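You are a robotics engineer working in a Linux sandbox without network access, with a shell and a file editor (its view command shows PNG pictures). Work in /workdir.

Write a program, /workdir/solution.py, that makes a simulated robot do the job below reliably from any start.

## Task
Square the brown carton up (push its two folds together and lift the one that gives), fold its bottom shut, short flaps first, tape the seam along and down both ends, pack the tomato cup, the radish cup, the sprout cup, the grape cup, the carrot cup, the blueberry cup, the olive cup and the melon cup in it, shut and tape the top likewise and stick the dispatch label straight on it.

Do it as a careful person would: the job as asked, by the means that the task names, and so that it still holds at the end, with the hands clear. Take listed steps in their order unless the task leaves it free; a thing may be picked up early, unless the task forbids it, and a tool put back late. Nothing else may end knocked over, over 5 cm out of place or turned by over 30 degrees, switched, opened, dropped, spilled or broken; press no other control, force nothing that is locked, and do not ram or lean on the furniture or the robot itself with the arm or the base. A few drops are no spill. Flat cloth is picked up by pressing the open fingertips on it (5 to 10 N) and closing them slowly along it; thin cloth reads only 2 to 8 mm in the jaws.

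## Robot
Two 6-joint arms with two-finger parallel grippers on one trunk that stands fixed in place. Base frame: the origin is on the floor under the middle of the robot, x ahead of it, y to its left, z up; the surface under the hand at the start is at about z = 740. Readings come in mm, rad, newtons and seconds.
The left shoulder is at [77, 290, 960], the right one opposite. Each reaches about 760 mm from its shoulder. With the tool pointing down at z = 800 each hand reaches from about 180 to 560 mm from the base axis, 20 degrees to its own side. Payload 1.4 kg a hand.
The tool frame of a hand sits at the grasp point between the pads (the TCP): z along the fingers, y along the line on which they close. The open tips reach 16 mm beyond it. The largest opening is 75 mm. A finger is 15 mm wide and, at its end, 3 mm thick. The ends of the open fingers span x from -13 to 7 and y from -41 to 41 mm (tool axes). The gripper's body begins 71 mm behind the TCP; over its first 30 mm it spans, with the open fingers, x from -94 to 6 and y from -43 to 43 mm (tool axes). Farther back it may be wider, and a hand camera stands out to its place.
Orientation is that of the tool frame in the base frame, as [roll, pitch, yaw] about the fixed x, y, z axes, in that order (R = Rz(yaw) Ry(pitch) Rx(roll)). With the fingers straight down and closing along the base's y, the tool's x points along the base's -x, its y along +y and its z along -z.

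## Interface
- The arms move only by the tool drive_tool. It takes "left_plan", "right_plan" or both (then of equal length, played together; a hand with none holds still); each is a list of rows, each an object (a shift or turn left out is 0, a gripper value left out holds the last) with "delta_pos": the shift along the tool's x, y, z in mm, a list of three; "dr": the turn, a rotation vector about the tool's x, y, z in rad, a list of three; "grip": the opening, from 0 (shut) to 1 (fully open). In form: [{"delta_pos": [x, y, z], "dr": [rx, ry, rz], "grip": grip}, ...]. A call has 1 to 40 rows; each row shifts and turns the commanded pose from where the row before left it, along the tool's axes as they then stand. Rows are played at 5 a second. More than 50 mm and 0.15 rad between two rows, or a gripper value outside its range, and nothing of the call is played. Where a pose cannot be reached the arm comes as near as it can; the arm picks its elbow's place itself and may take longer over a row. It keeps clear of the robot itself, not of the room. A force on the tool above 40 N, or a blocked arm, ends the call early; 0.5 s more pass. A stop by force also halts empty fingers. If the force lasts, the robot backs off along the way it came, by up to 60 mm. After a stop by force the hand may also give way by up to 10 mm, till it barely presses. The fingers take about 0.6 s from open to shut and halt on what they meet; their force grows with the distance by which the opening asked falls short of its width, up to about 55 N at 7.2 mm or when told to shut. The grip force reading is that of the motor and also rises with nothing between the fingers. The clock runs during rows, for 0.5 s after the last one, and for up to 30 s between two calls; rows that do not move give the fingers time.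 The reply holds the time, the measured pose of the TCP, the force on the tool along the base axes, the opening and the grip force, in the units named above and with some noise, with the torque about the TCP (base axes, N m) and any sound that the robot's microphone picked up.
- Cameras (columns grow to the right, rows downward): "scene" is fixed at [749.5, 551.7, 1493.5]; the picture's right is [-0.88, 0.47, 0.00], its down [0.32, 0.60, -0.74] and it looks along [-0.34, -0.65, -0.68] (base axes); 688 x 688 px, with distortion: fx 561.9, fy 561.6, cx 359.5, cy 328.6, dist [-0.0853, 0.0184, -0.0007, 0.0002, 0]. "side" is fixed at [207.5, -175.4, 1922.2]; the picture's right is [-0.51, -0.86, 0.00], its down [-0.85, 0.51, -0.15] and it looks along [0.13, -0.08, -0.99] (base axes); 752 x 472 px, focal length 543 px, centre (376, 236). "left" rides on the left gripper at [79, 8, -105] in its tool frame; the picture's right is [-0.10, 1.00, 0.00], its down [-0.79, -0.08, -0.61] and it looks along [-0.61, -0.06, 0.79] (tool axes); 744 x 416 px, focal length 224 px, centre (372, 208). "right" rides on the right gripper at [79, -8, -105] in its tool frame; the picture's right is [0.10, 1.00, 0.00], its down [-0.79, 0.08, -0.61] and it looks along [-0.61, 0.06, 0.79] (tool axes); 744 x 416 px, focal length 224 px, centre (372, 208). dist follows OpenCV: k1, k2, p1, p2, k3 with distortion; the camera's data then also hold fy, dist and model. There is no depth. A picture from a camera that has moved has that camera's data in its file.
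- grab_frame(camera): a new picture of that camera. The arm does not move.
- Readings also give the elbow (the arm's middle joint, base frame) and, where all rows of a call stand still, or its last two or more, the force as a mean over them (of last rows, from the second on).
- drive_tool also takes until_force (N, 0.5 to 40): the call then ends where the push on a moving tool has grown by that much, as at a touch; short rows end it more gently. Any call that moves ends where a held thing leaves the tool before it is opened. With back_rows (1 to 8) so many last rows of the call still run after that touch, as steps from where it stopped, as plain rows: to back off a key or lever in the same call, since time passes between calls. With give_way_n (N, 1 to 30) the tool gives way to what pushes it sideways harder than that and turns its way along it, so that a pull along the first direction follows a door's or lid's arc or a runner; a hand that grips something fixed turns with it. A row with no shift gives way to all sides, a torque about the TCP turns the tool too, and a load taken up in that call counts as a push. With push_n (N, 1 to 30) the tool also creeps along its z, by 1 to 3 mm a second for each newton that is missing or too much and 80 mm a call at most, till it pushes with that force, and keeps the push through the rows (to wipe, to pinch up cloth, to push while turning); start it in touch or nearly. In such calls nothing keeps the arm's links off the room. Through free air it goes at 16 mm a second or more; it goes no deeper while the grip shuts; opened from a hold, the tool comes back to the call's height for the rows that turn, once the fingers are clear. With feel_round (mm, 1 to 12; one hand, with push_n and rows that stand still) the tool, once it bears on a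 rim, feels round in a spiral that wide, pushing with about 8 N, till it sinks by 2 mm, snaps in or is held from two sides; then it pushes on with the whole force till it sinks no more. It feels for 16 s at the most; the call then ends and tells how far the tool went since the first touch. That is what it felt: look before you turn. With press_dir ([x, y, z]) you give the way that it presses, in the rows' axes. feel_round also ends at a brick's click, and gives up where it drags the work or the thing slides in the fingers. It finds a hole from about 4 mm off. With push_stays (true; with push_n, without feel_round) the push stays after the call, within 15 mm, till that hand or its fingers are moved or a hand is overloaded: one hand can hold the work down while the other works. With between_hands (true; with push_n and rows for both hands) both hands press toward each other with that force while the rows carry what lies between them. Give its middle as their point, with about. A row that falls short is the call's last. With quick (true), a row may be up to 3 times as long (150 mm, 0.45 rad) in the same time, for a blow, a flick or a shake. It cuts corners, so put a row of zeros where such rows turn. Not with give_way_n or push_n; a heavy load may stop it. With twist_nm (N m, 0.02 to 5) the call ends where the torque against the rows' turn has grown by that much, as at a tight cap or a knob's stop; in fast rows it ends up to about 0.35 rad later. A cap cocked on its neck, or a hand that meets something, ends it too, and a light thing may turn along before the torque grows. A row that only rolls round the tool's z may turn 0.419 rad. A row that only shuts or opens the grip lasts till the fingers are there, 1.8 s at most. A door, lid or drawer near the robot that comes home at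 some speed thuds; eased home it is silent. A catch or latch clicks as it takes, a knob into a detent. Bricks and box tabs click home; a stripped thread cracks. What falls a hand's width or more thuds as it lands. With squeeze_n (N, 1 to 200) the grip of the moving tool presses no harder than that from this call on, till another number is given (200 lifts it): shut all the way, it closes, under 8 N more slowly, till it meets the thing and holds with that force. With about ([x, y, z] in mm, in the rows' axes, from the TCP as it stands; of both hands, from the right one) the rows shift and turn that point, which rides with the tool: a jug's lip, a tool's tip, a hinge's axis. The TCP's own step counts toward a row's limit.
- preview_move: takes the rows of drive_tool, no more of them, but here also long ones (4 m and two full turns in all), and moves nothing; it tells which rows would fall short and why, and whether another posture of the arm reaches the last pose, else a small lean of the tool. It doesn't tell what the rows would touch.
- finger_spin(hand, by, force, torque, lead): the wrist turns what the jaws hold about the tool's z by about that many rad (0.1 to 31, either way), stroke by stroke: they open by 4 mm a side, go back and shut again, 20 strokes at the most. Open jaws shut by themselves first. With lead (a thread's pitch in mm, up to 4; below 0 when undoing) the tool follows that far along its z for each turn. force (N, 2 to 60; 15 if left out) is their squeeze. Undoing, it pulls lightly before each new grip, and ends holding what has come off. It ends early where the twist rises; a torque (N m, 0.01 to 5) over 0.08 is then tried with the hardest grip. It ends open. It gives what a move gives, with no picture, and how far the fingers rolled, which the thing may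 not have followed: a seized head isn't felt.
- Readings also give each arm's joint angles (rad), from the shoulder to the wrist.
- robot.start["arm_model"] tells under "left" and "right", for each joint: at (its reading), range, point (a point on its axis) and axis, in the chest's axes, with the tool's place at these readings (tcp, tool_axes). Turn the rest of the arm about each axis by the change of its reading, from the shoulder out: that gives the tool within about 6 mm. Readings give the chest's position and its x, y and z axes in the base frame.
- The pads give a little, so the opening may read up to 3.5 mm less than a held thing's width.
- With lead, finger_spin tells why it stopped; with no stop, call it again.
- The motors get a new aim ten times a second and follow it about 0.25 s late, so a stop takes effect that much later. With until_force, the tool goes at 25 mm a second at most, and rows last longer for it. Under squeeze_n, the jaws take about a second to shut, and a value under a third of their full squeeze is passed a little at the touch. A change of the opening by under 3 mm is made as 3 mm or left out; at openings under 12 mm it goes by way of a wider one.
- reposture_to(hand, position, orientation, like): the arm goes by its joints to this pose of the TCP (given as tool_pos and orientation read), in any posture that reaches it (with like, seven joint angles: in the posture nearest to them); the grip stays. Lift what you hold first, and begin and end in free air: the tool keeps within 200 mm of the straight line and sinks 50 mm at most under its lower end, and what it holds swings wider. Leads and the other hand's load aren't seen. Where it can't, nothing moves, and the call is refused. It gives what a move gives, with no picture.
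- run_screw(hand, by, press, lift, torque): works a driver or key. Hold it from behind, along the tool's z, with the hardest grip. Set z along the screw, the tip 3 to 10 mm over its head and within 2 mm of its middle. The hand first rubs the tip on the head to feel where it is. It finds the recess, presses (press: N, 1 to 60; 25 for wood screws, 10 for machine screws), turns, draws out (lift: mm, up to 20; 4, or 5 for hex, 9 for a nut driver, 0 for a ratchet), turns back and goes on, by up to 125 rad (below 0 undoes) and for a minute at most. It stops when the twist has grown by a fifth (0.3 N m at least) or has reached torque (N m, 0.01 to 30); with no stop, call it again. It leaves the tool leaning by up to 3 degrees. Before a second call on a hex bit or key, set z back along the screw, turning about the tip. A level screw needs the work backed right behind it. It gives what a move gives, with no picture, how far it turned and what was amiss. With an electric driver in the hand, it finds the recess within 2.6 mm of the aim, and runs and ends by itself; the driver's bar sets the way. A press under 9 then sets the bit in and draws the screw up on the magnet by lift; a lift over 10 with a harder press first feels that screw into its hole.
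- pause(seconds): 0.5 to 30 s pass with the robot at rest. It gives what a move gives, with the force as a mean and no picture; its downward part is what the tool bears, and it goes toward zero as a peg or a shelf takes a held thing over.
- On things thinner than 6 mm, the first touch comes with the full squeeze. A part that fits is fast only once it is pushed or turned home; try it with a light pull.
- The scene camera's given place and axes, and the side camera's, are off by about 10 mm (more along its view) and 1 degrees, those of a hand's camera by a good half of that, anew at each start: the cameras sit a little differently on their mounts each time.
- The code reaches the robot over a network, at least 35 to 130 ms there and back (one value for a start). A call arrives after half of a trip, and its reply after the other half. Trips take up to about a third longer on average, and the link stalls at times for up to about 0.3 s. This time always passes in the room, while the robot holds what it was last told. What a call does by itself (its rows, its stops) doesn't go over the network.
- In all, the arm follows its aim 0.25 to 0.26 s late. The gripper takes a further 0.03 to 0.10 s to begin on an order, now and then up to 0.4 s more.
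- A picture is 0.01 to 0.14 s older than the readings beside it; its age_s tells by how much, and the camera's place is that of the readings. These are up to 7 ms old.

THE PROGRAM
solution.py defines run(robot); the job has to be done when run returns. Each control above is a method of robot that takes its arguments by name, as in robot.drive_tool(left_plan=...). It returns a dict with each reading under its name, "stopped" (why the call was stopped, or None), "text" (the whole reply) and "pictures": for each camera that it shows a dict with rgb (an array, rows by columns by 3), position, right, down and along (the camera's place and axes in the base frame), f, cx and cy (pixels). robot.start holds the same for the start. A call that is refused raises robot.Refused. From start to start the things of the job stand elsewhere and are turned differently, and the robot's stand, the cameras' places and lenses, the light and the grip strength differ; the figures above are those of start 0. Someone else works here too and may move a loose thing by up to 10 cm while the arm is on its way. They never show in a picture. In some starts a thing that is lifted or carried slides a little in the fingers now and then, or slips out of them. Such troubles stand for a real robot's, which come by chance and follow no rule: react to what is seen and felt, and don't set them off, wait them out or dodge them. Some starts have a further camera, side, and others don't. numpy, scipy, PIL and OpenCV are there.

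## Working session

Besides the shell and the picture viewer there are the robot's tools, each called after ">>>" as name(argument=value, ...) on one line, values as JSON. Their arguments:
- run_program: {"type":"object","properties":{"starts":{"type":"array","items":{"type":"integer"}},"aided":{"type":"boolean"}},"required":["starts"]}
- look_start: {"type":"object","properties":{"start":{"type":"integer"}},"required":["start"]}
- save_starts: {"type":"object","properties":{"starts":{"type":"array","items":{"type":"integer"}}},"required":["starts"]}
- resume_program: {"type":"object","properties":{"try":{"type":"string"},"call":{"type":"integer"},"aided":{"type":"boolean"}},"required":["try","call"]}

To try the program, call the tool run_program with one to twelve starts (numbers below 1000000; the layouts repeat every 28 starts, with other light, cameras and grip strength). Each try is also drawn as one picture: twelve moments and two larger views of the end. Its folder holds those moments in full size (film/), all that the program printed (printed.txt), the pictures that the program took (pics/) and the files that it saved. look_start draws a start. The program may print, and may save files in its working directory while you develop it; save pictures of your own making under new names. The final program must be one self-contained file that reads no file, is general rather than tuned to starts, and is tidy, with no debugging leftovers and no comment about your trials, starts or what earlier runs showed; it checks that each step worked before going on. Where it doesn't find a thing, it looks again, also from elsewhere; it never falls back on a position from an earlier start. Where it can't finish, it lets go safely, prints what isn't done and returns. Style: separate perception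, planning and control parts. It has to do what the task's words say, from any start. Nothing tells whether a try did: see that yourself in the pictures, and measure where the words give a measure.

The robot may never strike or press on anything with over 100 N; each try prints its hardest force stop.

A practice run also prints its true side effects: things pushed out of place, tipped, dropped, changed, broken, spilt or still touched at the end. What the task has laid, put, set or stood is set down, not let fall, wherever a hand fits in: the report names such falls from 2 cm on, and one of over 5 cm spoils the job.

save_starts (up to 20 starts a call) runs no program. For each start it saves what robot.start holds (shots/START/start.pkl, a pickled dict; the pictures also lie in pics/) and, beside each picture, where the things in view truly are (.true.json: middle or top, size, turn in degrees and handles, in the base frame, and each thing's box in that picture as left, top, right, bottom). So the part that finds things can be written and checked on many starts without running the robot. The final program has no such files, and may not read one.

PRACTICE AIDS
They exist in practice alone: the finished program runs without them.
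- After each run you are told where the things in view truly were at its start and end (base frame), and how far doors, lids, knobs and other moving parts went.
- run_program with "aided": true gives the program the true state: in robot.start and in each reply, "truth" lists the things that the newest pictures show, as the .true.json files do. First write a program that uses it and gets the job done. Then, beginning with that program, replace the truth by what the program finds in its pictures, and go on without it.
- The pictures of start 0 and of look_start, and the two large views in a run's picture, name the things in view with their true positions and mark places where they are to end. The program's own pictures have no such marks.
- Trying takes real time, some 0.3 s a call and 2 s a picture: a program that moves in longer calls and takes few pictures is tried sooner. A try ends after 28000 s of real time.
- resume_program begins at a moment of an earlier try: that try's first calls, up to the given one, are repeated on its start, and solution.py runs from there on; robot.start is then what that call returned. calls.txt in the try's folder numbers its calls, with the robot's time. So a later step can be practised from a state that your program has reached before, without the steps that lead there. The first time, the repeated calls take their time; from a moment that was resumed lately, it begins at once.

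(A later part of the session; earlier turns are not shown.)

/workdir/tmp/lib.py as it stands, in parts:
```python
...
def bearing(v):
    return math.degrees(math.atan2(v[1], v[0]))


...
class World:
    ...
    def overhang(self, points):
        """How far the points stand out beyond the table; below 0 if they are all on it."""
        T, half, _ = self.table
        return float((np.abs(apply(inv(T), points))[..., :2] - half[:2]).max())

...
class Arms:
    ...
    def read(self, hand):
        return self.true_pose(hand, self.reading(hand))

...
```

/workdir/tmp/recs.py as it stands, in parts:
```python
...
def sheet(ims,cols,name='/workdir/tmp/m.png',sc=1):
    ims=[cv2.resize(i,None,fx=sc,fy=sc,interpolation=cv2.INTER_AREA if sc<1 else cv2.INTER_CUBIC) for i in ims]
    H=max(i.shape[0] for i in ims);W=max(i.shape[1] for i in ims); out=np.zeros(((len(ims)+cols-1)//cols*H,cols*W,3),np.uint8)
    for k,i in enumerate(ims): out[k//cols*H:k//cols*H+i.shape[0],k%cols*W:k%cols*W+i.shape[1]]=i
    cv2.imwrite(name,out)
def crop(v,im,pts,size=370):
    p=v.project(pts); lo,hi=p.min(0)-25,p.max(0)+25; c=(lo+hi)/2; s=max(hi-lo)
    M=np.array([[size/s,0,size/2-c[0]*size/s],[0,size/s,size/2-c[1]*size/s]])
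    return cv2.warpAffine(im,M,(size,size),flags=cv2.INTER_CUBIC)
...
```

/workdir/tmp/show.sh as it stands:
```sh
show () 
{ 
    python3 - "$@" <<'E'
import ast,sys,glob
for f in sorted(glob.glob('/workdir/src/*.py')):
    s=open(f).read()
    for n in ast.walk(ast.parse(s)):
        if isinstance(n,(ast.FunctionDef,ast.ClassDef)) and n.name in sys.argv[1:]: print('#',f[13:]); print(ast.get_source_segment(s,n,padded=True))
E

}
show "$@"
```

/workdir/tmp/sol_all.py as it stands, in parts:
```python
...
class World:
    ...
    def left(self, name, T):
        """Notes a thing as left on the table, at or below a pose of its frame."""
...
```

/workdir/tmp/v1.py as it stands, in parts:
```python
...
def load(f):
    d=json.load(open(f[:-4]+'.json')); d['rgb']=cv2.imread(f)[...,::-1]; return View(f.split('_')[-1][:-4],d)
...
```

```bash
cd /workdir; python3 - <<'E'
from PIL import Image
d='runs/136_start353/pics/'
fs=['467_left','472_left','479_left','481_left']
W,H=620,347
im=Image.new('RGB',(W*2,H*2))
for i,f in enumerate(fs):
    im.paste(Image.open(d+f+'.png').resize((W,H)),((i%2)*W,(i//2)*H))
im.save('tmp/m.png')
import json
for f in fs: 
    j=json.load(open(d+f+'.json')); print(f,{k:j[k] for k in j if k in('position','along')})
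E
sed -n 60,264p src/60_arms.py
```

```text
467_left {'position': [197.4, 384.7, 1052.3], 'along': [0.3982, 0.6308, -0.666]}
472_left {'position': [296.8, 476.3, 969.6], 'along': [0.0722, -0.1283, -0.9891]}
479_left {'position': [196.3, 385.6, 1051.2], 'along': [0.7388, 0.1361, -0.66]}
481_left {'position': [222.1, 474.7, 1131.9], 'along': [0.3184, -0.4514, -0.8336]}
        if q is None:
            return self.command[hand] @ inv(self.aim[hand]) @ T
        return self.nominal[hand].forward(q - self.sag(hand, q) - self.load_on(hand, q) / Kinematics.STIFFNESS)

    def joints(self, hand):
        return self.bent_joints(hand, self.reading(hand))

    def read(self, hand):
        return self.true_pose(hand, self.reading(hand))

    def force(self, hand):
        return np.array(self.state[hand + "_ft_force"], float)

    def opening(self, hand):
        return float(self.state[hand + "_opening"])

    def tool_balls(self, hand, opening=None):
        return np.vstack([hand_balls(hand, self.opening(hand) if opening is None else opening), self.load[hand].balls])

    def balls(self, hand):
        return arm_balls(self.kin[hand], self.joints(hand), self.tool_balls(hand))

    def room(self, hand):
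        """All that this hand has to keep clear of, with the other arm where it is now."""
        return Room(self.world.groups(), self.balls(OTHER[hand]))

    def look(self, camera):
        """A new picture, or None where the robot lacks that camera."""
        if camera not in self.robot.start["pictures"]:
            return None
        reply = self.robot.grab_frame(camera=camera)
        self.state = {**self.state, **reply}
        view = View(camera, reply["pictures"][camera])
        if camera in HANDS:
            view.joints = self.motor_angles(camera, self.reading(camera))
            view.torques = self.nominal[camera].weight_on(view.joints) + self.load_on(camera, view.joints)
            view.mount = inv(self.reading(camera)) @ view.given
        self.calibration.correct(view)
        balls = np.vstack([self.balls(hand) for hand in HANDS])
        view.robot = balls[np.linalg.norm(balls[:, :3] - view.eye, axis=1) > 50]
        return view

    def pause(self, seconds):
        self.state = {**self.state, **self.robot.pause(seconds=seconds)}

    def row_to(self, hand, T):
        command = self.to_command(hand, T)
        step = inv(self.command[hand]) @ command
        far, angle = gap(np.eye(4), step)
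        step = blend(np.eye(4), step, min(1.0, 49 / max(far, 1), 0.148 / max(angle, 0.01)))
        self.aim[hand], self.command[hand] = T, self.command[hand] @ step
        return {"delta_pos": step[:3, 3].tolist(), "dr": rotvec_of(step[:3, :3]).tolist()}

    def drive(self, paths, grips, options):
        """One call of the robot. Gives the number of rows played, and why it ended early or None."""
        plans, moving = {}, [hand for hand, path in paths.items() if gap(self.aim[hand], path[-1])[0] > 0.1]
        for hand, path in paths.items():
            plans[hand + "_plan"] = rows = [self.row_to(hand, T) for T in path]
            if grips.get(hand) is not None:
                rows[0]["grip"] = min(1.0, max(0.0, grips[hand] / FULL_OPENING))
        self.state = self.robot.drive_tool(**plans, **options)
        text, why, played = self.state["text"], self.state["stopped"], len(rows)
        self.heard += " ".join(line for line in text.split("\n") if line.startswith("heard"))
        if why:
            self.resync(*[hand for hand in HANDS if hand in paths or hand + " hand" in why])
            return int(np.clip(int(re.search(r"\d+|$", why).group() or played), 1, played)), why
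        self.resync(*[hand for hand in moving if hand + " hand out of reach" in text])
        return played, "out of reach" if "out of reach" in text else None

    def play(self, paths, grips=None, **options):
        """Plays poses, one a row, for one hand or both. Gives None, or why the move ended early. The robot also stops
        where a finger merely loses touch; then the move goes on."""
        self.heard, aims, alarms = "", dict(self.aim), 0
        while any(paths.values()):
            count = max(map(len, paths.values()))
            paths = {hand: path + path[-1:] * (count - len(path)) for hand, path in paths.items()}
            played, why = self.drive({hand: path[:40] for hand, path in paths.items()}, grips or {}, options)
            if why and "left the tool" not in why:
                return why
            if why:
                hand, alarms = "left" if "left hand" in why else "right", alarms + 1
                self.check_hold(hand, 1.0)
                paths = {h: path + path[-1:] * (2 if alarms < 6 else 0)
                         for h, path in {hand: [aims[hand]] * count, **paths}.items()}
            paths = {hand: path[played:] for hand, path in paths.items()}
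        for hand in HANDS:
            self.check_hold(hand)
        return None

    def check_hold(self, hand, wait=0.0):
        load = self.load[hand]
        if load.width and wait:
            self.pause(wait)
        if self.opening(hand) < load.width - 0.01 and load.width:
            self.load[hand] = NO_LOAD
            self.world.dropped(load.name, self.read(hand) @ load.frame)
            raise Slip("the %s has slipped out of the %s hand" % (load.name, hand))

    def resync(self, *hands):
        """After a stop, the robot's command is where its tool stands."""
        for hand in hands:
            self.command[hand], self.aim[hand] = self.reading(hand), self.read(hand)
            self.adrift.add(hand)

    def anchor(self, hand):
        """In free air, tells the robot outright where the hand is meant to be, as rows only tell it by how much to move."""
        command = self.command[hand]
        try:
            self.state = self.robot.reposture_to(hand=hand, position=command[:3, 3].tolist(),
                                                 like=self.state[hand + "_joint angles"],
                                                 orientation=Rotation.from_matrix(command[:3, :3]).as_euler("xyz").tolist())
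            self.adrift.discard(hand)
        except self.robot.Refused:
            pass

    def follow(self, paths, grips, **options):
        """Like play, for moves that have to go through. A hand may fall short, but not run into something."""
        why = self.play(paths, grips, **options)
        if why and why != "out of reach":
            raise Trouble(why.split(";")[0])

    def move(self, hand, *poses, step=25.0, swing=0.11, grip=None, **options):
        self.follow({hand: between(self.aim[hand], poses, step, swing)}, {hand: grip}, **options)

    def both(self, pairs, step=25.0, swing=0.11, grips=None, **options):
        """Moves both hands in step through pairs of poses (left, right)."""
        paths, last = {hand: [] for hand in HANDS}, [self.aim[hand] for hand in HANDS]
        for pair in pairs:
            count = max(len(between(a, [b], step, swing)) for a, b in zip(last, pair))
            for hand, a, b in zip(HANDS, last, pair):
                paths[hand] += [blend(a, b, (k + 1) / count) for k in range(count)]
            last = pair
        self.follow(paths, grips, **options)

    def grip(self, hand, opening, rows=1, **options):
        self.play({hand: [self.aim[hand]] * rows}, {hand: opening}, **options)

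    def let_go(self, hand, opening):
        self.load[hand] = NO_LOAD
        self.move(hand, self.aim[hand])
        self.grip(hand, opening, 2)

    def withdraw(self, hand):
        """Takes an empty hand off whatever it touches: backward from what it has held, else the clearest way."""
        here, room = self.read(hand), self.room(hand)
        ways = [-here[:3, 2], unit(Z - here[:3, 2]), Z]
        if self.load[hand].name or 1.2 < self.opening(hand) < 6:
            self.let_go(hand, self.opening(hand) + 15)
            ways = ways[:1]
        balls = self.balls(hand)
        if room.clearance(balls) < 25:
            way = max(ways, key=lambda way: sum(room.clearance(balls[:len(self.tool_balls(hand))] + np.append(way * far, 0))
                                                for far in (15, 40)))
            self.move(hand, here, shifted(here, way * 40), shifted(here, way * 55 + Z * 35), step=12)

    def park(self, hand):
        """Takes an arm to its own side, out of the way of the other and of the cameras."""
        head = 75 * SIDE[hand]
        place = down(flat(self.kin[hand].base) + heading(head) * 270 + Z * 985, head, 12)
        if gap(self.aim[hand], place)[0] > 20:
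            self.travel(hand, place)

    def settle(self, hand, goal, point=TIP, within=1.5, tries=3):
        """Makes up for the arm's friction and sag, till a point of the free hand is where the goal has it."""
        for _ in range(tries):
            miss = apply(goal, point) - apply(self.read(hand), point)
            if norm(miss) < within or norm(miss) > 25:
                break
            self.move(hand, shifted(self.aim[hand], 0.85 * miss))

    def travel(self, hand, goal, grip=None, room=None, pace=1.0):
        """Goes to a pose by a clear way; the fingers go to the given opening (mm) meanwhile."""
        kin = self.kin[hand]
        target = kin.inverse(goal)
        if kin.margin(target) < 0:
            raise Trouble("a pose is out of the %s arm's reach" % hand)
        if grip is not None and grip < self.opening(hand) - 10:
            self.grip(hand, grip)
        balls = self.tool_balls(hand, max(self.opening(hand), grip or 0))
        room = room or self.room(hand)
        if room.clearance(arm_balls(kin, target, balls)) < 0:
            raise Trouble("something is in the %s arm's way" % hand)
        for attempt in range(3):
            start = kin.inverse(self.aim[hand])
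            start = self.joints(hand) if start is None else start
            way = PathPlanner(kin, room, balls, attempt).plan(start, target)
            if way is None:
                break
            rows, last, before = [], self.aim[hand], self.aim[hand]
            for a, b in zip(way, way[1:]):
                for s in np.linspace(0, 1, 2 + int(np.abs(b - a).max() / 0.012))[1:]:
                    T = kin.forward(a + (b - a) * s)
                    far, angle = gap(last, T)
                    if far > 36 * pace or angle > 0.125:
                        rows.append(before)
                        last = before
                    before = T
            rows = [self.aim[hand]] + between(self.aim[hand], rows + [goal], 44, 0.14)
            why = self.play({hand: rows[1:]}, {hand: grip})
            misses = [far + 200 * angle for far, angle in (gap(self.read(hand), T) for T in rows)]
            if why is None and misses[-1] < 35:
                astray = hand in self.adrift or gap(self.read(hand), goal)[0] > 9
                return self.anchor(hand) if astray else None
            self.resync(hand)
            at = int(np.argmin(misses))
```

View /workdir/tmp/m.png

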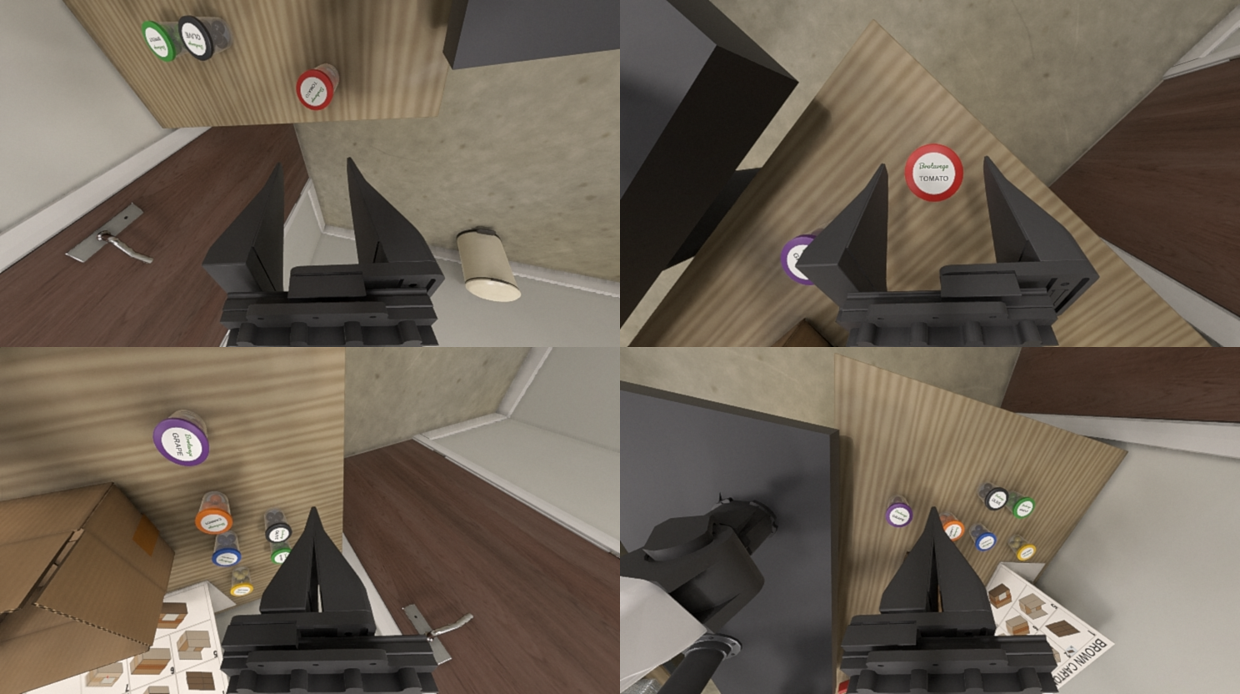

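```bash
cd /workdir; cat > tmp/end2.py <<'E'
import sys, glob, json, numpy as np, cv2
from PIL import Image, ImageDraw
def proj(j,P):
    P=np.atleast_2d(P)-j['position']; c=np.stack([P@j['right'],P@j['down'],P@j['along']],1)
    return c[:,:2]/c[:,2:]*j['f']+[j['cx'],j['cy']], c[:,2]
run=sys.argv[1]; tiles=[]
for s in sys.argv[2:]:
    d=f'runs/{run}_start{s}/'
    j=json.load(open(sorted(glob.glob(d+'pics/*scene.json'))[0]))
    im=Image.open(sorted(glob.glob(d+'film/*.png'))[-1]).convert('RGB')
    (p,),(z,)=proj(j,np.array([435,-85,800.])); r=150*j['f']/z
    t=im.crop((p[0]-r,p[1]-r,p[0]+r,p[1]+r)).resize((300,300),Image.LANCZOS); ImageDraw.Draw(t).text((4,4),s,fill='yellow'); tiles.append(t)
n=4; sheet=Image.new('RGB',(300*n,300*((len(tiles)+n-1)//n)))
for i,t in enumerate(tiles): sheet.paste(t,((i%n)*300,(i//n)*300))
sheet.save('tmp/m.png')
E
python3 -c "
import json,glob;j=json.load(open(sorted(glob.glob('runs/136_start342/pics/*scene.json'))[0]));print(list(j))
from PIL import Image;print(Image.open(sorted(glob.glob('runs/136_start342/film/*'))[-1]).size)"; python3 tmp/end2.py 136 342 343 344 345 346 347 348 349 350 351 352; cat src/76_taping.py; sed -n 108,240p src/80_job.py
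```

```text
['position', 'right', 'down', 'along', 'f', 'cx', 'cy', 'fy', 'dist', 'model', 'age_s']
(640, 400)


# ======================================================= control: taping

class Taping:
    """Lays a strip up the right wall and along the seam, while the left hand holds the carton."""

    def __init__(self, arms, eyes):
        self.arms, self.eyes, self.world = arms, eyes, arms.world
        self.grip, self.bias = TAPING_GRIP, np.zeros(3)

    def aim(self, face, s, slope, force=0.0, off=0.0):
        touch = tape_touch(self.world.carton, self.grip, face, s, slope, off)
        return shifted(touch.pressing(self.arms.kin["right"], force), self.bias)

    def miss(self, face, s, slope, force=0.0, off=0.0):
        """What the roller lacks of a station."""
        roller = apply(self.arms.read("right") @ inv(self.grip), ROLLER)
        return tape_touch(self.world.carton, self.grip, face, s, slope, off).place - roller

    def roll(self, *stations, step=5.0):
        """Takes the roller through the stations, and steers it back to the seam."""
        self.arms.move("right", *[self.aim(*station) for station in stations], step=step, swing=0.06)
        across = self.world.carton.T[:3, 1]
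        self.bias += across * np.clip(0.6 * self.miss(*stations[-1]) @ across, -6, 6)

    def start_strip(self):
        self.bias = np.zeros(3)
        depth, slope = (70, 115) if self.world.carton.T[2, 3] > TABLE + 100 else (65, 107)
        self.arms.travel("right", self.aim("right", depth - 8, slope, 0, 30), pace=0.6)
        self.roll(("right", depth, slope, 0, 12), ("right", depth, slope, 0, 4), step=8)
        if self.eyes.gun_has_slid():
            self.roll(("right", depth - 30, slope, 0, 50), step=10)
            raise Slip("the tape gun has slid in the fingers")
        self.roll(("right", depth, slope, 6), step=8)
        self.roll(("right", 35, 111, 6))
        heard = self.arms.heard
        self.roll(("right", 3, 115, 6))
        if "rip" not in heard + self.arms.heard:
            self.roll(("right", 0, 115, 0, 50), step=10)
            raise Trouble("the tape does not come off its roll")
        self.roll(("right", -2, 115), step=6)
        self.roll(("right edge", 30, 115, 0, 6), ("top", 135, 115, 0, 8))
        self.roll(("top", 115, 115, 0, 6), ("top", 115, 115, 1))
        self.roll(("top", 113, 115, 8))
        self.roll(("top", 90, 105, 8))
        self.roll(("top", 60, 85, 9))

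    def lay_strip(self, whole):
        """Up the right wall and onto the top, or along the whole of it. The left hand gives way as the gun comes."""
        arms, stations = self.arms, ((0, 70), (-50, 62), (-85, 57), (-112, 55)) if whole else ((45, 80),)
        self.start_strip()
        lifted = shifted(arms.read("left"), Z * 15)
        arms.move("left", lifted, shifted(lifted, Z * 35 - self.world.carton.T[:3, 0] * 150), step=12)
        arms.park("left")
        for station in stations:
            self.roll(("top", *station, 9), step=6)
        self.cut(*stations[-1])

    def cut(self, x, slope):
        """Lifts the gun till the tape parts."""
        for off in (8, 55, 95, 120):
            self.roll(("top", x, slope + (92 - slope) * min(1, off / 95), 0, off), step=10)
            if "snap" in self.arms.heard and off > 50:
                break
            if max(after.lower.values()) > 80:
                self.eyes.side_by_tape(before, after)
            return self.world.carton.T[:3, 2] @ after.T[:3, 2] > 0.9

        before = self.world.carton
        self.insist(action, tipped, "the carton does not turn as it should", tries=4)

    def stand_carton(self, goal):
        self.tip_carton(lambda: self.folding.stand_up(goal), self.world.carton.but(goal).set_down())
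        self.shove(self.folding.slide, goal, 40, 12)

    def stand_up(self):
        self.stand_carton(shifted(self.site, -X * 10) @ pose(turn(Z, -5)))

    def turn_over(self):
        def lay_down():
            self.shove(self.folding.steer, self.site, 25, 8)
            self.folding.lay_down(goal, next(forces))

        goal, forces = self.site @ pose(turn(X, -90), Y * 40), itertools.chain((6, 8), itertools.repeat(10))
        self.tip_carton(lay_down, self.world.carton.but(goal).set_down().turned_over())
        self.stand_carton(packing_site(self.site))

    def bent(self, hands, least, **failed):
        """Whether the upper flaps are bent by the least angles asked. They are as believed, or else near `failed`."""
        flaps = self.eyes.carton(*hands, or_else=[self.world.carton.but(**failed)]).upper
        return all(flaps[side] > angle for side, angle in least.items())

    def tape(self, site, whole):
        def lay():
            self.shove(self.folding.steer, site, 22, 7)
            if not self.gun_lies_at(self.gun_rest):
                self.move_gun(self.gun_rest)
            self.arms.park("right")
            if min(self.world.carton.upper.values()) > 80:
                self.folding.hold_again()
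            else:
                self.folding.shut_long_flaps()
            if not self.bent(["right"], dict(near=80, far=80), far=55):
                raise Trouble("the long flaps are not shut")
            self.handling.take_gun(TAPING_GRIP)
            self.taping.lay_strip(whole)
            self.handling.leave_gun(self.gun_rest, TAPING_GRIP)

        self.insist(lay, lambda: self.bent(HANDS, dict(near=80, far=80), near=55, far=55) and self.eyes.taped(),
                    "the tape is not along the seam and down the end")

    def shove(self, move, goal, far, angle):
        """Has the standing carton moved over the table, unless it is near enough to the goal."""
        def there():
            on_the_way = [before.but(blend(before.T, goal, s)).set_down() for s in (0, 0.25, 0.5, 0.75)]
            return lies_near(self.eyes.carton(*HANDS, or_else=on_the_way).T, goal, far, angle)

        before = self.world.carton
        if not lies_near(before.T, goal, far, angle):
            self.insist(lambda: move(goal), there, "the carton does not move over the table", tries=4)

    def seal(self, site):
        """Folds the long flaps over the short ones, and tapes the seam from both ends: only the right end can be
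        taped with the carton held, so the carton is turned round in between."""
        self.tape(site, True)
        self.world.carton = self.world.carton.turned_round()
        self.shove(self.folding.steer, site @ pose(turn(Z, 64)), 30, 15)
        self.shove(self.folding.steer, site, 18, 5)
        self.tape(site, False)

    def crease_short_flaps(self, angle, least):
        def crease():
            if next(tries) and min(self.world.carton.upper[side] for side in HANDS) < 15:
                self.folding.spread_long_flaps()
                self.eyes.carton(*HANDS)
            self.folding.crease_short_flaps(angle)

        tries, half = itertools.count(), dict.fromkeys(HANDS, least / 2)
        self.insist(crease, lambda: self.bent(HANDS, dict.fromkeys(HANDS, least), **half), "the short flaps do not stay bent")

    def seal_bottom(self):
        self.crease_short_flaps(148, 82)
        self.seal(self.site)

    def pack(self):
        world = self.world

        def in_place(name, spot):
            self.arms.park("right")
            return norm(flat(self.eyes.packed_cup(name) - on_floor(world.carton, spot))) < 18

        for hand in HANDS:
            self.arms.park(hand)
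        self.eyes.inside(0)
        for name, slot in zip(LID_COLOURS, SLOTS):
            self.insist(lambda: self.handling.pack(name, slot), lambda: name in world.packed, "the %s cup is not packed" % name)
            if not in_place(name, slot[-1]):
                mend = self.handling.nudge if len(slot) > 1 else self.handling.reseat
                self.insist(lambda: mend(name, slot[-1]), lambda: in_place(name, slot[-1]),
                            "the %s cup is not at its spot" % name)

    def seal_top(self):
        goal = shifted(self.site, X * 20) @ pose(turn(Z, 2))

        def lock():
            self.shove(self.folding.steer, goal, 25, 8)
            self.folding.lock_short_flaps()
            self.folding.crease_far_flap()

        for name in self.world.packed:
            self.world.taken(name)
        self.shove(self.folding.slide, goal, 20, 6)
        self.crease_short_flaps(100, 50)
        self.insist(lock, lambda: self.bent(HANDS, dict(left=78, right=78, far=35), left=65, right=65, far=15),
                    "the short flaps do not stay under the far one")
        self.seal(goal)

    def label(self):
        arms, world = self.arms, self.world

        def stick():
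            spot = label_spot(world.carton)
            arms.park("left")
            L = self.eyes.label()
            slant, first, last = plan_label(arms.kin["right"], arms.room("right"), L, spot)
            self.labelling.take(L, slant, first)
            self.labelling.lay(spot, slant, last)
            self.labelling.rub_down()

        def straight():
            self.eyes.carton("left")
            L = self.eyes.stuck_label()
            return L is not None and gap(L, label_spot(world.carton))[1] < math.radians(8)

        self.insist(stick, straight, "the label is not straight on the carton")
        arms.park("left")
```

View /workdir/tmp/m.png

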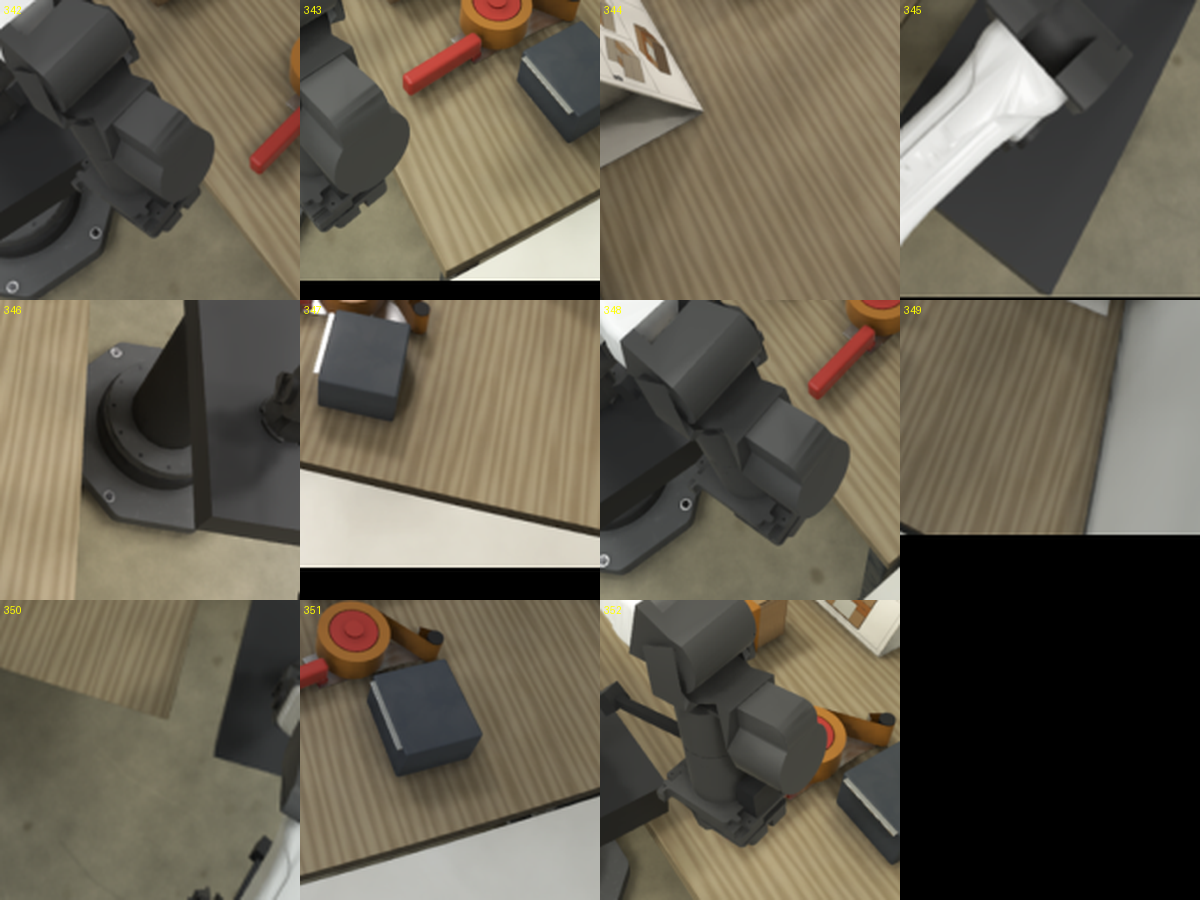

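```bash
cd /workdir; cat > tmp/end2.py <<'E'
import sys, glob, json, numpy as np, cv2
from PIL import Image, ImageDraw
def proj(j,P):
    P=np.atleast_2d(P)-j['position']; c=np.stack([P@j['right'],P@j['down'],P@j['along']],1)
    return c[:,:2]/c[:,2:]*j['f']+[j['cx'],j['cy']], c[:,2]
run=sys.argv[1]; tiles=[]; S=240
C=np.array([435,-85,800.])
for s in sys.argv[2:]:
    d=f'runs/{run}_start{s}/'
    f=sorted(glob.glob(d+'pics/*scene.json'))[0]; j=json.load(open(f)); w,h=Image.open(f[:-4]+'png').size
    im=Image.open(sorted(glob.glob(d+'film/*.png'))[-1]).convert('RGB'); k=min(640/w,400/h)
    (p,),(z,)=proj(j,C); r=150*j['f']/z*k; p=p*k+[(640-w*k)/2,(400-h*k)/2]
    t=im.crop((p[0]-r,p[1]-r,p[0]+r,p[1]+r)).resize((S,S),Image.LANCZOS); ImageDraw.Draw(t).text((4,4),s,fill='yellow'); tiles.append(t)
    f=sorted(glob.glob(d+'pics/*left.json'),key=lambda f:int(f.split('/')[-1].split('_')[0]))[-1]; j=json.load(open(f))
    P,_=proj(j,C+np.array([[x,y,z] for x in(-95,95) for y in(-135,135) for z in(-50,40)])); lo,hi=P.min(0),P.max(0); p=(lo+hi)/2; r=(hi-lo).max()/2
    tiles.append(Image.open(f[:-4]+'png').convert('RGB').crop((p[0]-r,p[1]-r,p[0]+r,p[1]+r)).resize((S,S),Image.LANCZOS))
n=6; sheet=Image.new('RGB',(S*n,S*((len(tiles)+n-1)//n)))
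for i,t in enumerate(tiles): sheet.paste(t,((i%n)*S,(i//n)*S))
sheet.save('tmp/m.png')
E
python3 tmp/end2.py 136 342 343 344 345 346 347 348 349 350 351 352
```

```text
(no output)
```

View /workdir/tmp/m.png

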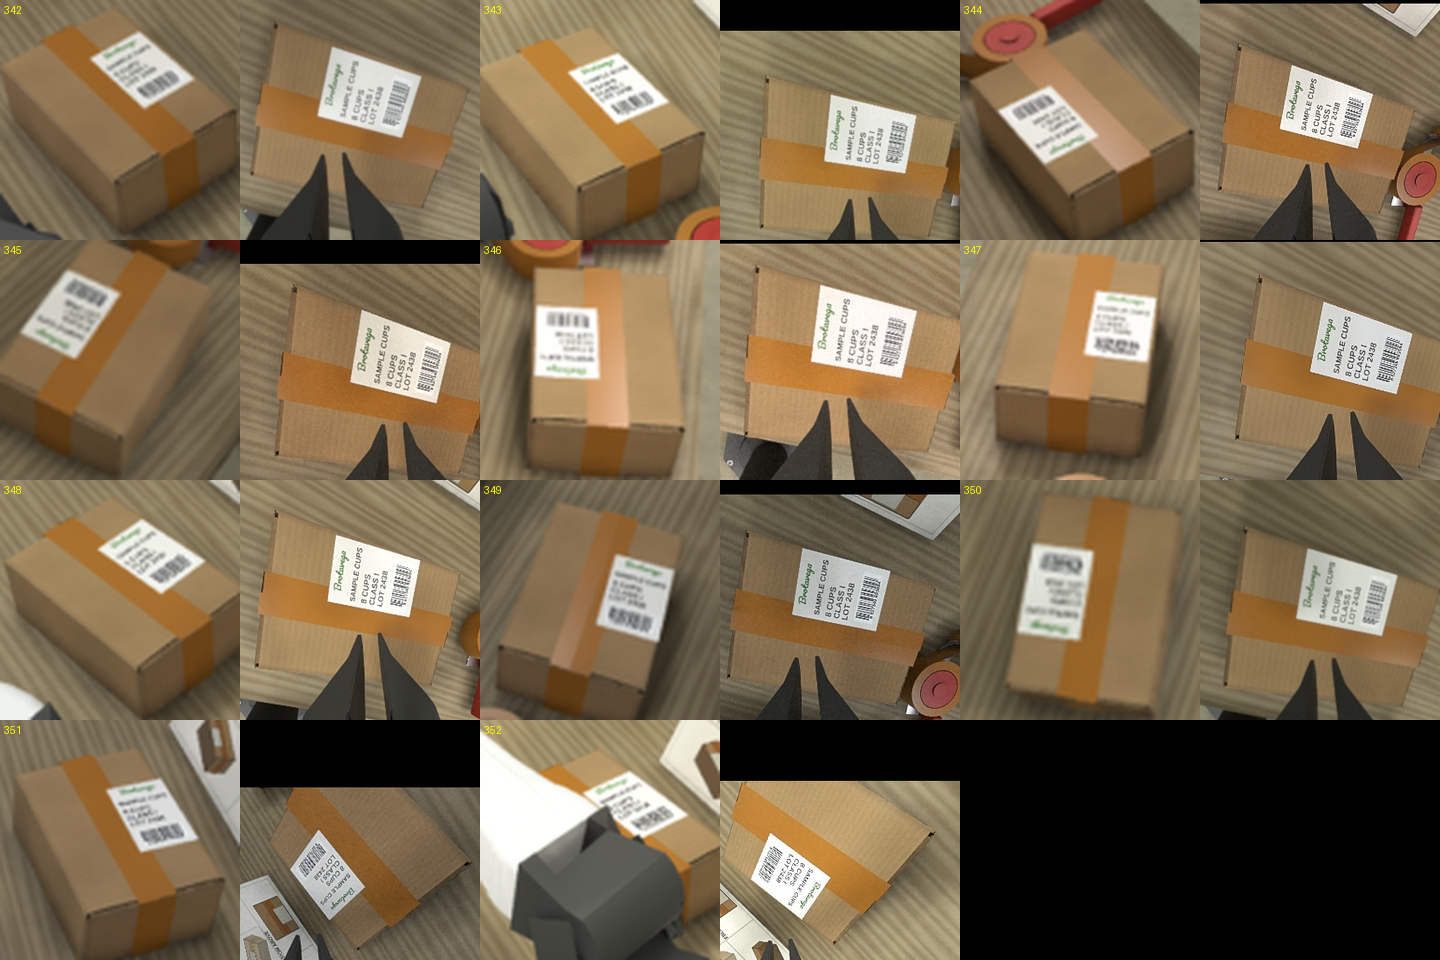

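```bash
cd /workdir
cat src/*.py > tmp/lib.py; bash tmp/show.sh free_spots handy_spot cup_grip over cup_load World PathPlanner plan_cup_into grip_options 2>/dev/null | cut -c1-150; grep -n "table_edge\|edge" src/*.py | cut -c1-150 | head -20
```

```text
# 35_things.py
def cup_load(name, grip):
    return Load(name, 40, grip, CUP_BALLS, 0.5, Z * CUP_HEIGHT / 2)
# 35_things.py
class World:
    def __init__(self):
        self.cups, self.carton, self.gun, self.label, self.leaflet = {}, None, None, None, []
        self.table, self.packed, self.fallen = None, [], {}

    def taken(self, name):
        if name == "tape gun":
            self.gun = None
        for things in (self.cups, self.fallen):
            things.pop(name, None)

    def left(self, name, T):
        """Notes a thing as left on the table, at or below a pose of its frame."""
        if name == "tape gun":
            way = bearing(T[:3, 0])
            self.gun = lying_gun(apply(T, GUN_CENTRE) - turn(Z, way) @ GUN_CENTRE, way)
        elif name in LID_COLOURS:
            self.cups[name] = flat(apply(T, Z * CUP_HEIGHT / 2)) + Z * TABLE
            if T[2, 2] < 0.5:
                self.fallen[name] = lying_cup(self.cups[name], bearing(T[:3, 2]))

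    def dropped(self, name, T):
        """A cup that has been dropped counts as fallen over till it is seen to stand."""
        self.left(name, T)
        if name in self.cups:
            self.fallen[name] = lying_cup(self.cups[name], 0)

    def overhang(self, points):
        """How far the points stand out beyond the table; below 0 if they are all on it."""
        T, half, _ = self.table
        return float((np.abs(apply(inv(T), points))[..., :2] - half[:2]).max())

    def groups(self):
        out = dict(FIXED_SHAPES)
        out.update({name: [cup_shape(foot)] for name, foot in self.cups.items()})
        out.update({name: [lying_cup_shape(C)] for name, C in self.fallen.items()})
        if self.carton is not None:
            out.update(self.carton.groups())
        if self.gun is not None:
            out["gun"] = gun_shapes(self.gun)
        if self.label is not None:
            out["feeder"] = feeder_shapes(self.label)
        if self.leaflet:
            out["leaflet"] = self.leaflet
        return out
# 46_finding.py
    def over(self, table, margin):
        T, half, _ = table
        return (np.abs((self.grid - T[:3, 3]) @ T[:3, :2]) < half[:2] - margin).all(-1)
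# 50_paths.py
class PathPlanner:
    """Free moves of one arm in joint space: straight if that is clear, else by two random trees."""

    WEIGHTS = vec(1.0, 1.0, 0.8, 0.55, 0.5, 0.4)

    def __init__(self, kin, room, tool_balls, seed=0):
        self.kin, self.room, self.tool_balls = kin, room, tool_balls
        self.random = np.random.default_rng(seed)
        self.low, self.high = kin.low + 0.1, kin.high - 0.1
        self.low[4], self.high[4], self.high[2] = kin.low[4] + 0.2, kin.high[4] - 0.2, kin.high[2] - 0.35
        self.ends, self.margin = [], 0.0

    def clearance(self, q):
        return self.room.clearance(arm_balls(self.kin, q, self.tool_balls))

    def distance(self, a, b):
        return np.sqrt((((a - b) * self.WEIGHTS) ** 2).sum(-1))

    def free(self, q):
        """Near the ends the path may be as tight as they are; elsewhere it keeps the margin."""
        need = min([self.margin] + [c - 1 + 60 * self.distance(q, end) for end, c in self.ends])
        return self.clearance(q) >= need

    def open_between(self, a, b):
        count = max(1, math.ceil(self.distance(a, b) / 0.035))
        order = sorted(range(1, count + 1), key=lambda k: -(k & -k))
        return all(self.free(a + (b - a) * k / count) for k in order)

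    def plan(self, start, goal):
        self.ends = [(start, self.clearance(start)), (goal, self.clearance(goal))]
        for self.margin, rounds in ((35, 250), (20, 500), (8, 1500)):
            path = [start, goal] if self.open_between(start, goal) else self.grow(start, goal, rounds)
            if path:
                return self.shorten(path)
        return None

    def sample(self, start, goal, spread):
        middle = start + (goal - start) * self.random.random()
        return np.clip(middle + self.random.normal(0, spread, 6) / np.sqrt(self.WEIGHTS), self.low, self.high)

    def grow(self, start, goal, rounds):
        trees = [([start], [-1]), ([goal], [-1])]
        for k in range(rounds):
            mine, other = trees[k % 2], trees[1 - k % 2]
            target = self.sample(start, goal, self.random.choice([0.15, 0.3, 0.6]))
            if self.extend(mine, target, 2) is not None and self.extend(other, mine[0][-1], 30):
                halves = []
                for nodes, parents in trees:
                    chain, at = [], len(nodes) - 1
                    while at >= 0:
                        chain.append(nodes[at])
                        at = parents[at]
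                    halves.append(chain)
                return halves[0][::-1] + halves[1][1:]
        return None

    def extend(self, tree, target, steps):
        """True if the tree has reached the target, False if it came nearer, None if it is stuck."""
        nodes, parents = tree
        at, result = int(np.argmin(self.distance(np.array(nodes), target))), None
        for _ in range(steps):
            far = self.distance(nodes[at], target)
            q = nodes[at] + (target - nodes[at]) * min(1.0, 0.16 / max(far, 1e-9))
            if not self.open_between(nodes[at], q):
                break
            nodes.append(q)
            parents.append(at)
            at, result = len(nodes) - 1, far <= 0.16
            if result:
                break
        return result

    def shorten(self, path):
        for _ in range(40 if len(path) > 2 else 0):
            if len(path) < 3:
                break
            i, j = sorted(self.random.choice(len(path) - 1, 2, replace=False))
            a = path[i] + (path[i + 1] - path[i]) * self.random.random()
            b = path[j] + (path[j + 1] - path[j]) * self.random.random()
            if self.open_between(path[i], path[j + 1]):
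                path = path[:i + 1] + path[j + 1:]
            elif self.open_between(a, b):
                path = path[:i + 1] + [a, b] + path[j + 1:]
        return path
# 52_grips.py
def cup_grip(foot, head, lean):
    """The pads on the lid of an upright cup. A hand that leans far takes it with its very ends."""
    height, depth = LID_SKIRT + np.interp(lean, [60, 69], [0, 5]), np.interp(abs(lean), [35, 65], [2, 9])
    return tool_at(foot + Z * height, down(foot, head, lean)[:3, :3], vec(-6, 0, depth))
# 52_grips.py
def over(grip, height):
    """A pose on the way to a grip: from above, and for a hand that reaches far out also from behind."""
    return shifted(grip, height * (Z - flat(grip[:3, 2]) * np.interp(-grip[2, 2], [0.4, 0.65], [0.6, 0])))
# 52_grips.py
def grip_options(kin, hand, room, foot, lean):
    """The least strain with which a hand at this lean takes or leaves a cup, and its heading then."""
    radial, asides = bearing(foot - kin.base), range(-180, 180, 15) if abs(lean) < 50 else range(-30, 31, 5)
    return min((grip_strain(kin, hand, room, cup_grip(foot, radial + aside, lean)) + abs(aside) / 1000, radial + aside)
               for aside in asides)
# 52_grips.py
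def handy_spot(kin):
    return flat(kin.base) + X * 340 + Z * TABLE
# 52_grips.py
def free_spots(world, kin, room, near, keep_out):
    """Places in an arm's reach with room for a cup and a hand round it, those closest to `near` first."""
    grid = plane_grid((150, -750), (800, 650), 25.0, TABLE).reshape(-1, 3)
    balls = np.column_stack([grid + Z * 30, np.full(len(grid), CUP_RADIUS)])
    gaps = room.without("table").gaps(balls).min(0)
    if len(keep_out):
        apart = np.linalg.norm(balls[:, None, :3] - keep_out[None, :, :3], axis=2) - keep_out[:, 3] - CUP_RADIUS
        gaps = np.minimum(gaps, apart.min(1) + 10)
    reach = np.linalg.norm((grid - kin.base)[:, :2], axis=1)
    costs = np.linalg.norm(grid - near, axis=1) - 2 * np.minimum(gaps, 70) + 1.5 * np.maximum(reach - 420, 0)
    spots = []
    for k in np.argsort(costs):
        if gaps[k] > 32 and reach[k] < 700 and world.overhang(grid[k]) < -60 and all(norm(grid[k] - p) > 45 for p in spots):
            spots.append(grid[k])
    return spots[:30]
# 52_grips.py
def plan_cup_into(kin, hand, room, carton, foot, spot):
    """The best (strain, lean, heading at the cup, poses in the carton) by which to pack a cup."""
    plans = []
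    for lean in packing_lean(hand, spot) + vec(-3, 0, 4):
        value, head = grip_options(kin, hand, room, foot, lean)
        there, way = plan_packing(kin, hand, room, carton, spot, lean)
        plans.append((max(value, there) + 0.1 * min(value, there) + abs(lean) / 400, lean, head, way))
    return min(plans, key=lambda plan: plan[0])
src/30_body.py:42:    """Like hand_balls, for tight places: the fingers as points on their edges."""
src/35_things.py:61:        """A flap's frame on the middle of its crease: x along the crease, y out of its face, z toward its edge."""
src/44_outlines.py:46:def edge_points(shapes):
src/44_outlines.py:47:    """Points along the longer edges of boxes, and the ways that the edges run there."""
src/44_outlines.py:59:    """The edges of some boxes that a picture shows, and how much it looks like an edge beside each of them."""
src/44_outlines.py:67:        looks like such an edge, and like any edge."""
src/44_outlines.py:97:    that was found, and by how much the edges found outweigh those missed. Each picture may be a little off as a whole."""
src/44_outlines.py:103:        points, ways = edge_points(shapes)
src/44_outlines.py:104:        moves = np.array([edge_points(model(x[:size] + 0.1 * e))[0] - points for e in np.eye(size)]) / 0.1
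src/46_finding.py:115:    """The leaflet that leans on the table, by the white edge that it stands on."""
src/52_grips.py:106:    down. Close to the edge of a short flap a cup would tilt."""
src/54_carton_moves.py:47:        """The open right hand astride the upper right edge."""
src/54_carton_moves.py:75:    """The lying carton's poses as it is stood up at the goal. Its far lower edge gets there early, while it still
src/54_carton_moves.py:88:    """In the carton's frame: the pads on both faces of the far flap, the fingers coming over its edge."""
src/54_carton_moves.py:166:    """The shut fingers on a wall, toward one of its ends; their side may meet its upper edge. Also gives how far
src/54_carton_moves.py:222:    """The shut fingers on the inner face of a long flap, near the middle of its edge."""
src/54_carton_moves.py:276:    """The back of the left hand's lower finger on a long flap's edge, sloping toward the way of folding."""
src/54_carton_moves.py:286:    outer finger on the far flap's edge, or `slack` mm off it."""
src/54_carton_moves.py:290:    edge = apply(carton.flap("far", far), [0, BOARD / 2, FLAP]) - along * SIDE[hand] * 85
src/54_carton_moves.py:292:    opening = min(FULL_OPENING, (edge - tip) @ outward - 2 + slack)
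```

```bash
cd /workdir; cat dev/x8.py; sed -n 1,60p dev/fake.py | cut -c1-220 | tail -22; grep -h -o "?? .*slipped.*" runs/1[0-3]*/trace.txt | cut -c1-60 | sort | uniq -c; for f in $(grep -l "?? .*the [a-z]* has slipped" runs/*/trace.txt); do echo $f; done | tr '\n' ' '
```

```text
def run(robot):
    steps(robot)
    def drive_tool(self,**k):
        txt=''
        for h in HANDS:
            m=9
            for r in k.get(h+'_plan',[]):
                assert norm(r['delta_pos'])<=50 and norm(r['dr'])<=0.15,r
                self.T[h]=self.T[h]@pose(rot(r['dr']),r['delta_pos']); q=self.kin[h].inverse(self.T[h])
                if self.kin[h].margin(q)<m: m=self.kin[h].margin(q); w=q
                if 'grip' in r: self.s[h+'_opening']=r['grip']*75 or next((HELD[f.name] for f in traceback.extract_stack()[::-1][:9] if f.name in HELD),0)
                if q is not None: self.s[h+'_joint angles']=np.insert(q,2,0).tolist()
            if m<0.04: txt+=f'!! {h} margin {m:.2f} q={np.round(w,2).tolist() if w is not None else None}\n'
            if h+'_plan' in k: self.s[h+'_tool_pos']=self.T[h][:3,3].tolist(); self.s[h+'_orientation']=Rotation.from_matrix(self.T[h][:3,:3]).as_euler('xyz').tolist(); self.s[h+'_ft_force']=[0,0,0]
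            self.s['t']+=0.25+0.2*len(k.get(h+'_plan',[]))/(1+('left_plan' in k and 'right_plan' in k))
        self.s.update(text=txt+'heard: rip\n',stopped=None); return dict(self.s)
def make(a,b):
    if a=='start':
        st=pickle.load(open(f'/workdir/shots/{b}/start.pkl','rb')); f=Fake(st,list(truth(int(b)).values()),st['pictures']); f.world=pickle.load(open('/workdir/tmp/worlds.pkl','rb'))[int(b)]; return f
    f=glob.glob(f'/workdir/runs/{a.zfill(3)}*/ck_{b}_*.pkl')[0]; ck=pickle.load(open(f,'rb'))
    return Fake(thaw(ck['job'])['arms'].state,list(ck['truth'].values()),pickle.load(open('/workdir/shots/0/start.pkl','rb'))['pictures'],ck)
if __name__=='__main__':
    robot=make(*sys.argv[1:3]); d='tmp/dry/'+sys.argv[2]; os.makedirs(d,exist_ok=True); os.chdir(d)
    G['run'](robot); print('t=%d'%robot.s['t']); sys.exit(bool(G['DEV'].get('failed')))
      1 ?? leave_cup:2386 left [411. 479. 845.] j5 0.23 robot/b44 75
      1 ?? leave_cup:2591 left [393. 300. 874.] j2 0.57 robot/b33 77
      1 ?? lower_into_carton:2493 left [364. -17. 990.] j4 0.79 left
      1 ?? lower_into_carton:2493 left [364. -19. 990.] j4 0.72 left
      1 ?? lower_into_carton:2493 left [386.  84. 998.] j3 0.26 robo
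      1 ?? lower_into_carton:2580 left [384.   9. 989.] j3 0.93 left
      1 ?? lower_into_carton:2642 left [399. 103. 997.] j3 0.29 robo
runs/114_start198/trace.txt runs/118_start305/trace.txt runs/118_start308/trace.txt runs/126_start315/trace.txt runs/134_start321/trace.txt runs/134_start335/trace.txt 
```

```bash
cd /workdir; for f in runs/114_start198 runs/118_start305 runs/118_start308 runs/126_start315 runs/134_start321 runs/134_start335; do echo "== $f"; grep -m1 -B3 -A0 "?? .*the [a-z]* has slipped" $f/trace.txt | cut -c1-190; done; grep -l "has slipped out of the left\|radish has slipped" runs/*/printed.txt | tr '\n' ' '; cat > tmp/edge.py <<'E'
import sys; sys.argv=['x']
exec(open('tmp/lib.py').read())
import pickle, glob, json
class U(pickle.Unpickler):
    def find_class(s,m,n): return globals()[n] if n in globals() and not m.startswith('numpy') else super().find_class(m,n)
W=U(open('tmp/worlds.pkl','rb')).load()
for k in sorted(W):
    w=W[k]
    if isinstance(w,dict):
        ww=World(); ww.__dict__.update(w.get('__dict__',w)); w=ww
    T,half,_=w.table
    print(k, 'table',np.round(T[:2,3]),round(bearing(T[:3,0])),np.round(half[:2]), sorted([(round(-w.overhang(f)),n[:3]) for n,f in w.cups.items()])[:3])
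E
python3 tmp/edge.py 2>&1 | tail -30
```

```text
== runs/114_start198
147 305.3 lift_cup:2363    L[198 382 801] e[0 1 0] a0 F[-2 -2  3] o53.2 
148 306.7 lift_cup:2370    L[199 382 880] e[ 1  1 -1] a0 F[ 0 -1 -3] o53.2 
149 310.4 leave_cup:2386   L[323 432 840] e[-88 -46  -6] a45 F[ 1  1 -1] o23.5 stopped in row 10 (left hand): the held thing left the tool; the commanded pose 
      ?? leave_cup:2386 left [411. 479. 845.] j5 0.23 robot/b44 75 arm 602: the grape has slipped out of the left hand
== runs/118_start305
545 1114.1 lift_cup:2419    L[370 274 799] e[ 1 -2 -1] a1 F[1 0 0] o53.0 
546 1115.5 lift_cup:2426    L[372 273 876] e[ 2  0 -3] a1 F[ 1  0 -2] o53.0 
547 1119.0 lower_into_car:2493 L[ 370  215 1000] e[-17 132   3] a84 F[-7  1 -3] o22.9 stopped in row 8 (left hand): the held thing left the tool; the commanded pose iheard: thud
      ?? lower_into_carton:2493 left [386.  84. 998.] j3 0.26 robot/b40 52 arm 316: the carrot has slipped out of the left hand
== runs/118_start308
611 1282.7 lift_cup:2419    L[441 400 793] e[-1  2 -1] a0 F[0 0 0] o53.0 
612 1284.1 lift_cup:2426    L[441 401 870] e[-1  3 -4] a1 F[ 4 -1 -4] o53.0 
613 1287.2 lower_into_car:2493 L[490 293 962] e[126 312 -28] a80 F[0 0 0] o24.0 stopped in row 6 (left hand): the held thing left the tool; the commanded pose iheard: thud
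      ?? lower_into_carton:2493 left [364. -19. 990.] j4 0.72 left flap/b33 49 arm 346: the grape has slipped out of the left hand
== runs/126_start315
687 1301.8 lift_cup:2505    L[394 300 792] e[ 0 -1 -1] a0 F[ 0 -1  0] o53.1 
688 1303.2 lift_cup:2512    L[396 300 871] e[ 2 -1 -3] a0 F[ 1 -2 -3] o51.0 
689 1304.7 lower_into_car:2580 L[399 297 877] e[  16  288 -112] a97 F[0 0 0] o30.1 stopped in row 1 (left hand): the held thing left the tool; the commanded pose i
      ?? lower_into_carton:2580 left [384.   9. 989.] j3 0.93 left flap/b33 73 arm 354: the melon has slipped out of the left hand
== runs/134_start321
464 979.4 lift_cup:2567    L[243 449 798] e[ 0 -3 -2] a0 F[-2 -1  0] o52.9 
465 980.8 lift_cup:2574    L[244 447 878] e[ 0 -2 -2] a0 F[ 1  1 -3] o52.9 
466 983.2 lower_into_car:2642 L[387 256 996] e[-12 153  -1] a19 F[0 1 0] o39.6 stopped in row 9 (left hand): the held thing left the tool; the commanded pose i
      ?? lower_into_carton:2642 left [399. 103. 997.] j3 0.29 robot/b40 55 arm 309: the tomato has slipped out of the left hand
== runs/134_start335
627 1273.7 lift_cup:2567    L[679 237 797] e[6 2 5] a0 F[-7  1  0] o53.4 
628 1275.3 lift_cup:2574    L[684 238 875] e[6 1 2] a0 F[ 0  1 -3] o53.4 
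629 1278.3 leave_cup:2591   L[486 289 900] e[ 92 -11  26] a1 F[ 0 -1  0] o24.2 stopped in row 7 (left hand): the held thing left the tool; the commanded pose iheard: thud
      ?? leave_cup:2591 left [393. 300. 874.] j2 0.57 robot/b33 77 arm 475: the olive has slipped out of the left hand
runs/112_start198/printed.txt runs/114_start198/printed.txt runs/114_start201/printed.txt runs/115_start288/printed.txt runs/115_start292/printed.txt runs/118_start300/printed.txt runs/118_start305/printed.txt runs/118_start308/printed.txt runs/126_start310/printed.txt runs/126_start315/printed.txt runs/126_start319/printed.txt runs/126_start321/printed.txt runs/126_start322/printed.txt runs/132_start332/printed.txt runs/134_start321/printed.txt runs/134_start332/printed.txt runs/134_start335/printed.txt runs/134_start341/printed.txt runs/136_start347/printed.txt runs/136_start349/printed.txt runs/136_start353/printed.txt Traceback (most recent call last):
  File "/workdir/tmp/edge.py", line 7, in <module>
    for k in sorted(W):
             ~~~~~~^^^
TypeError: '<' not supported between instances of 'dict' and 'dict'
```

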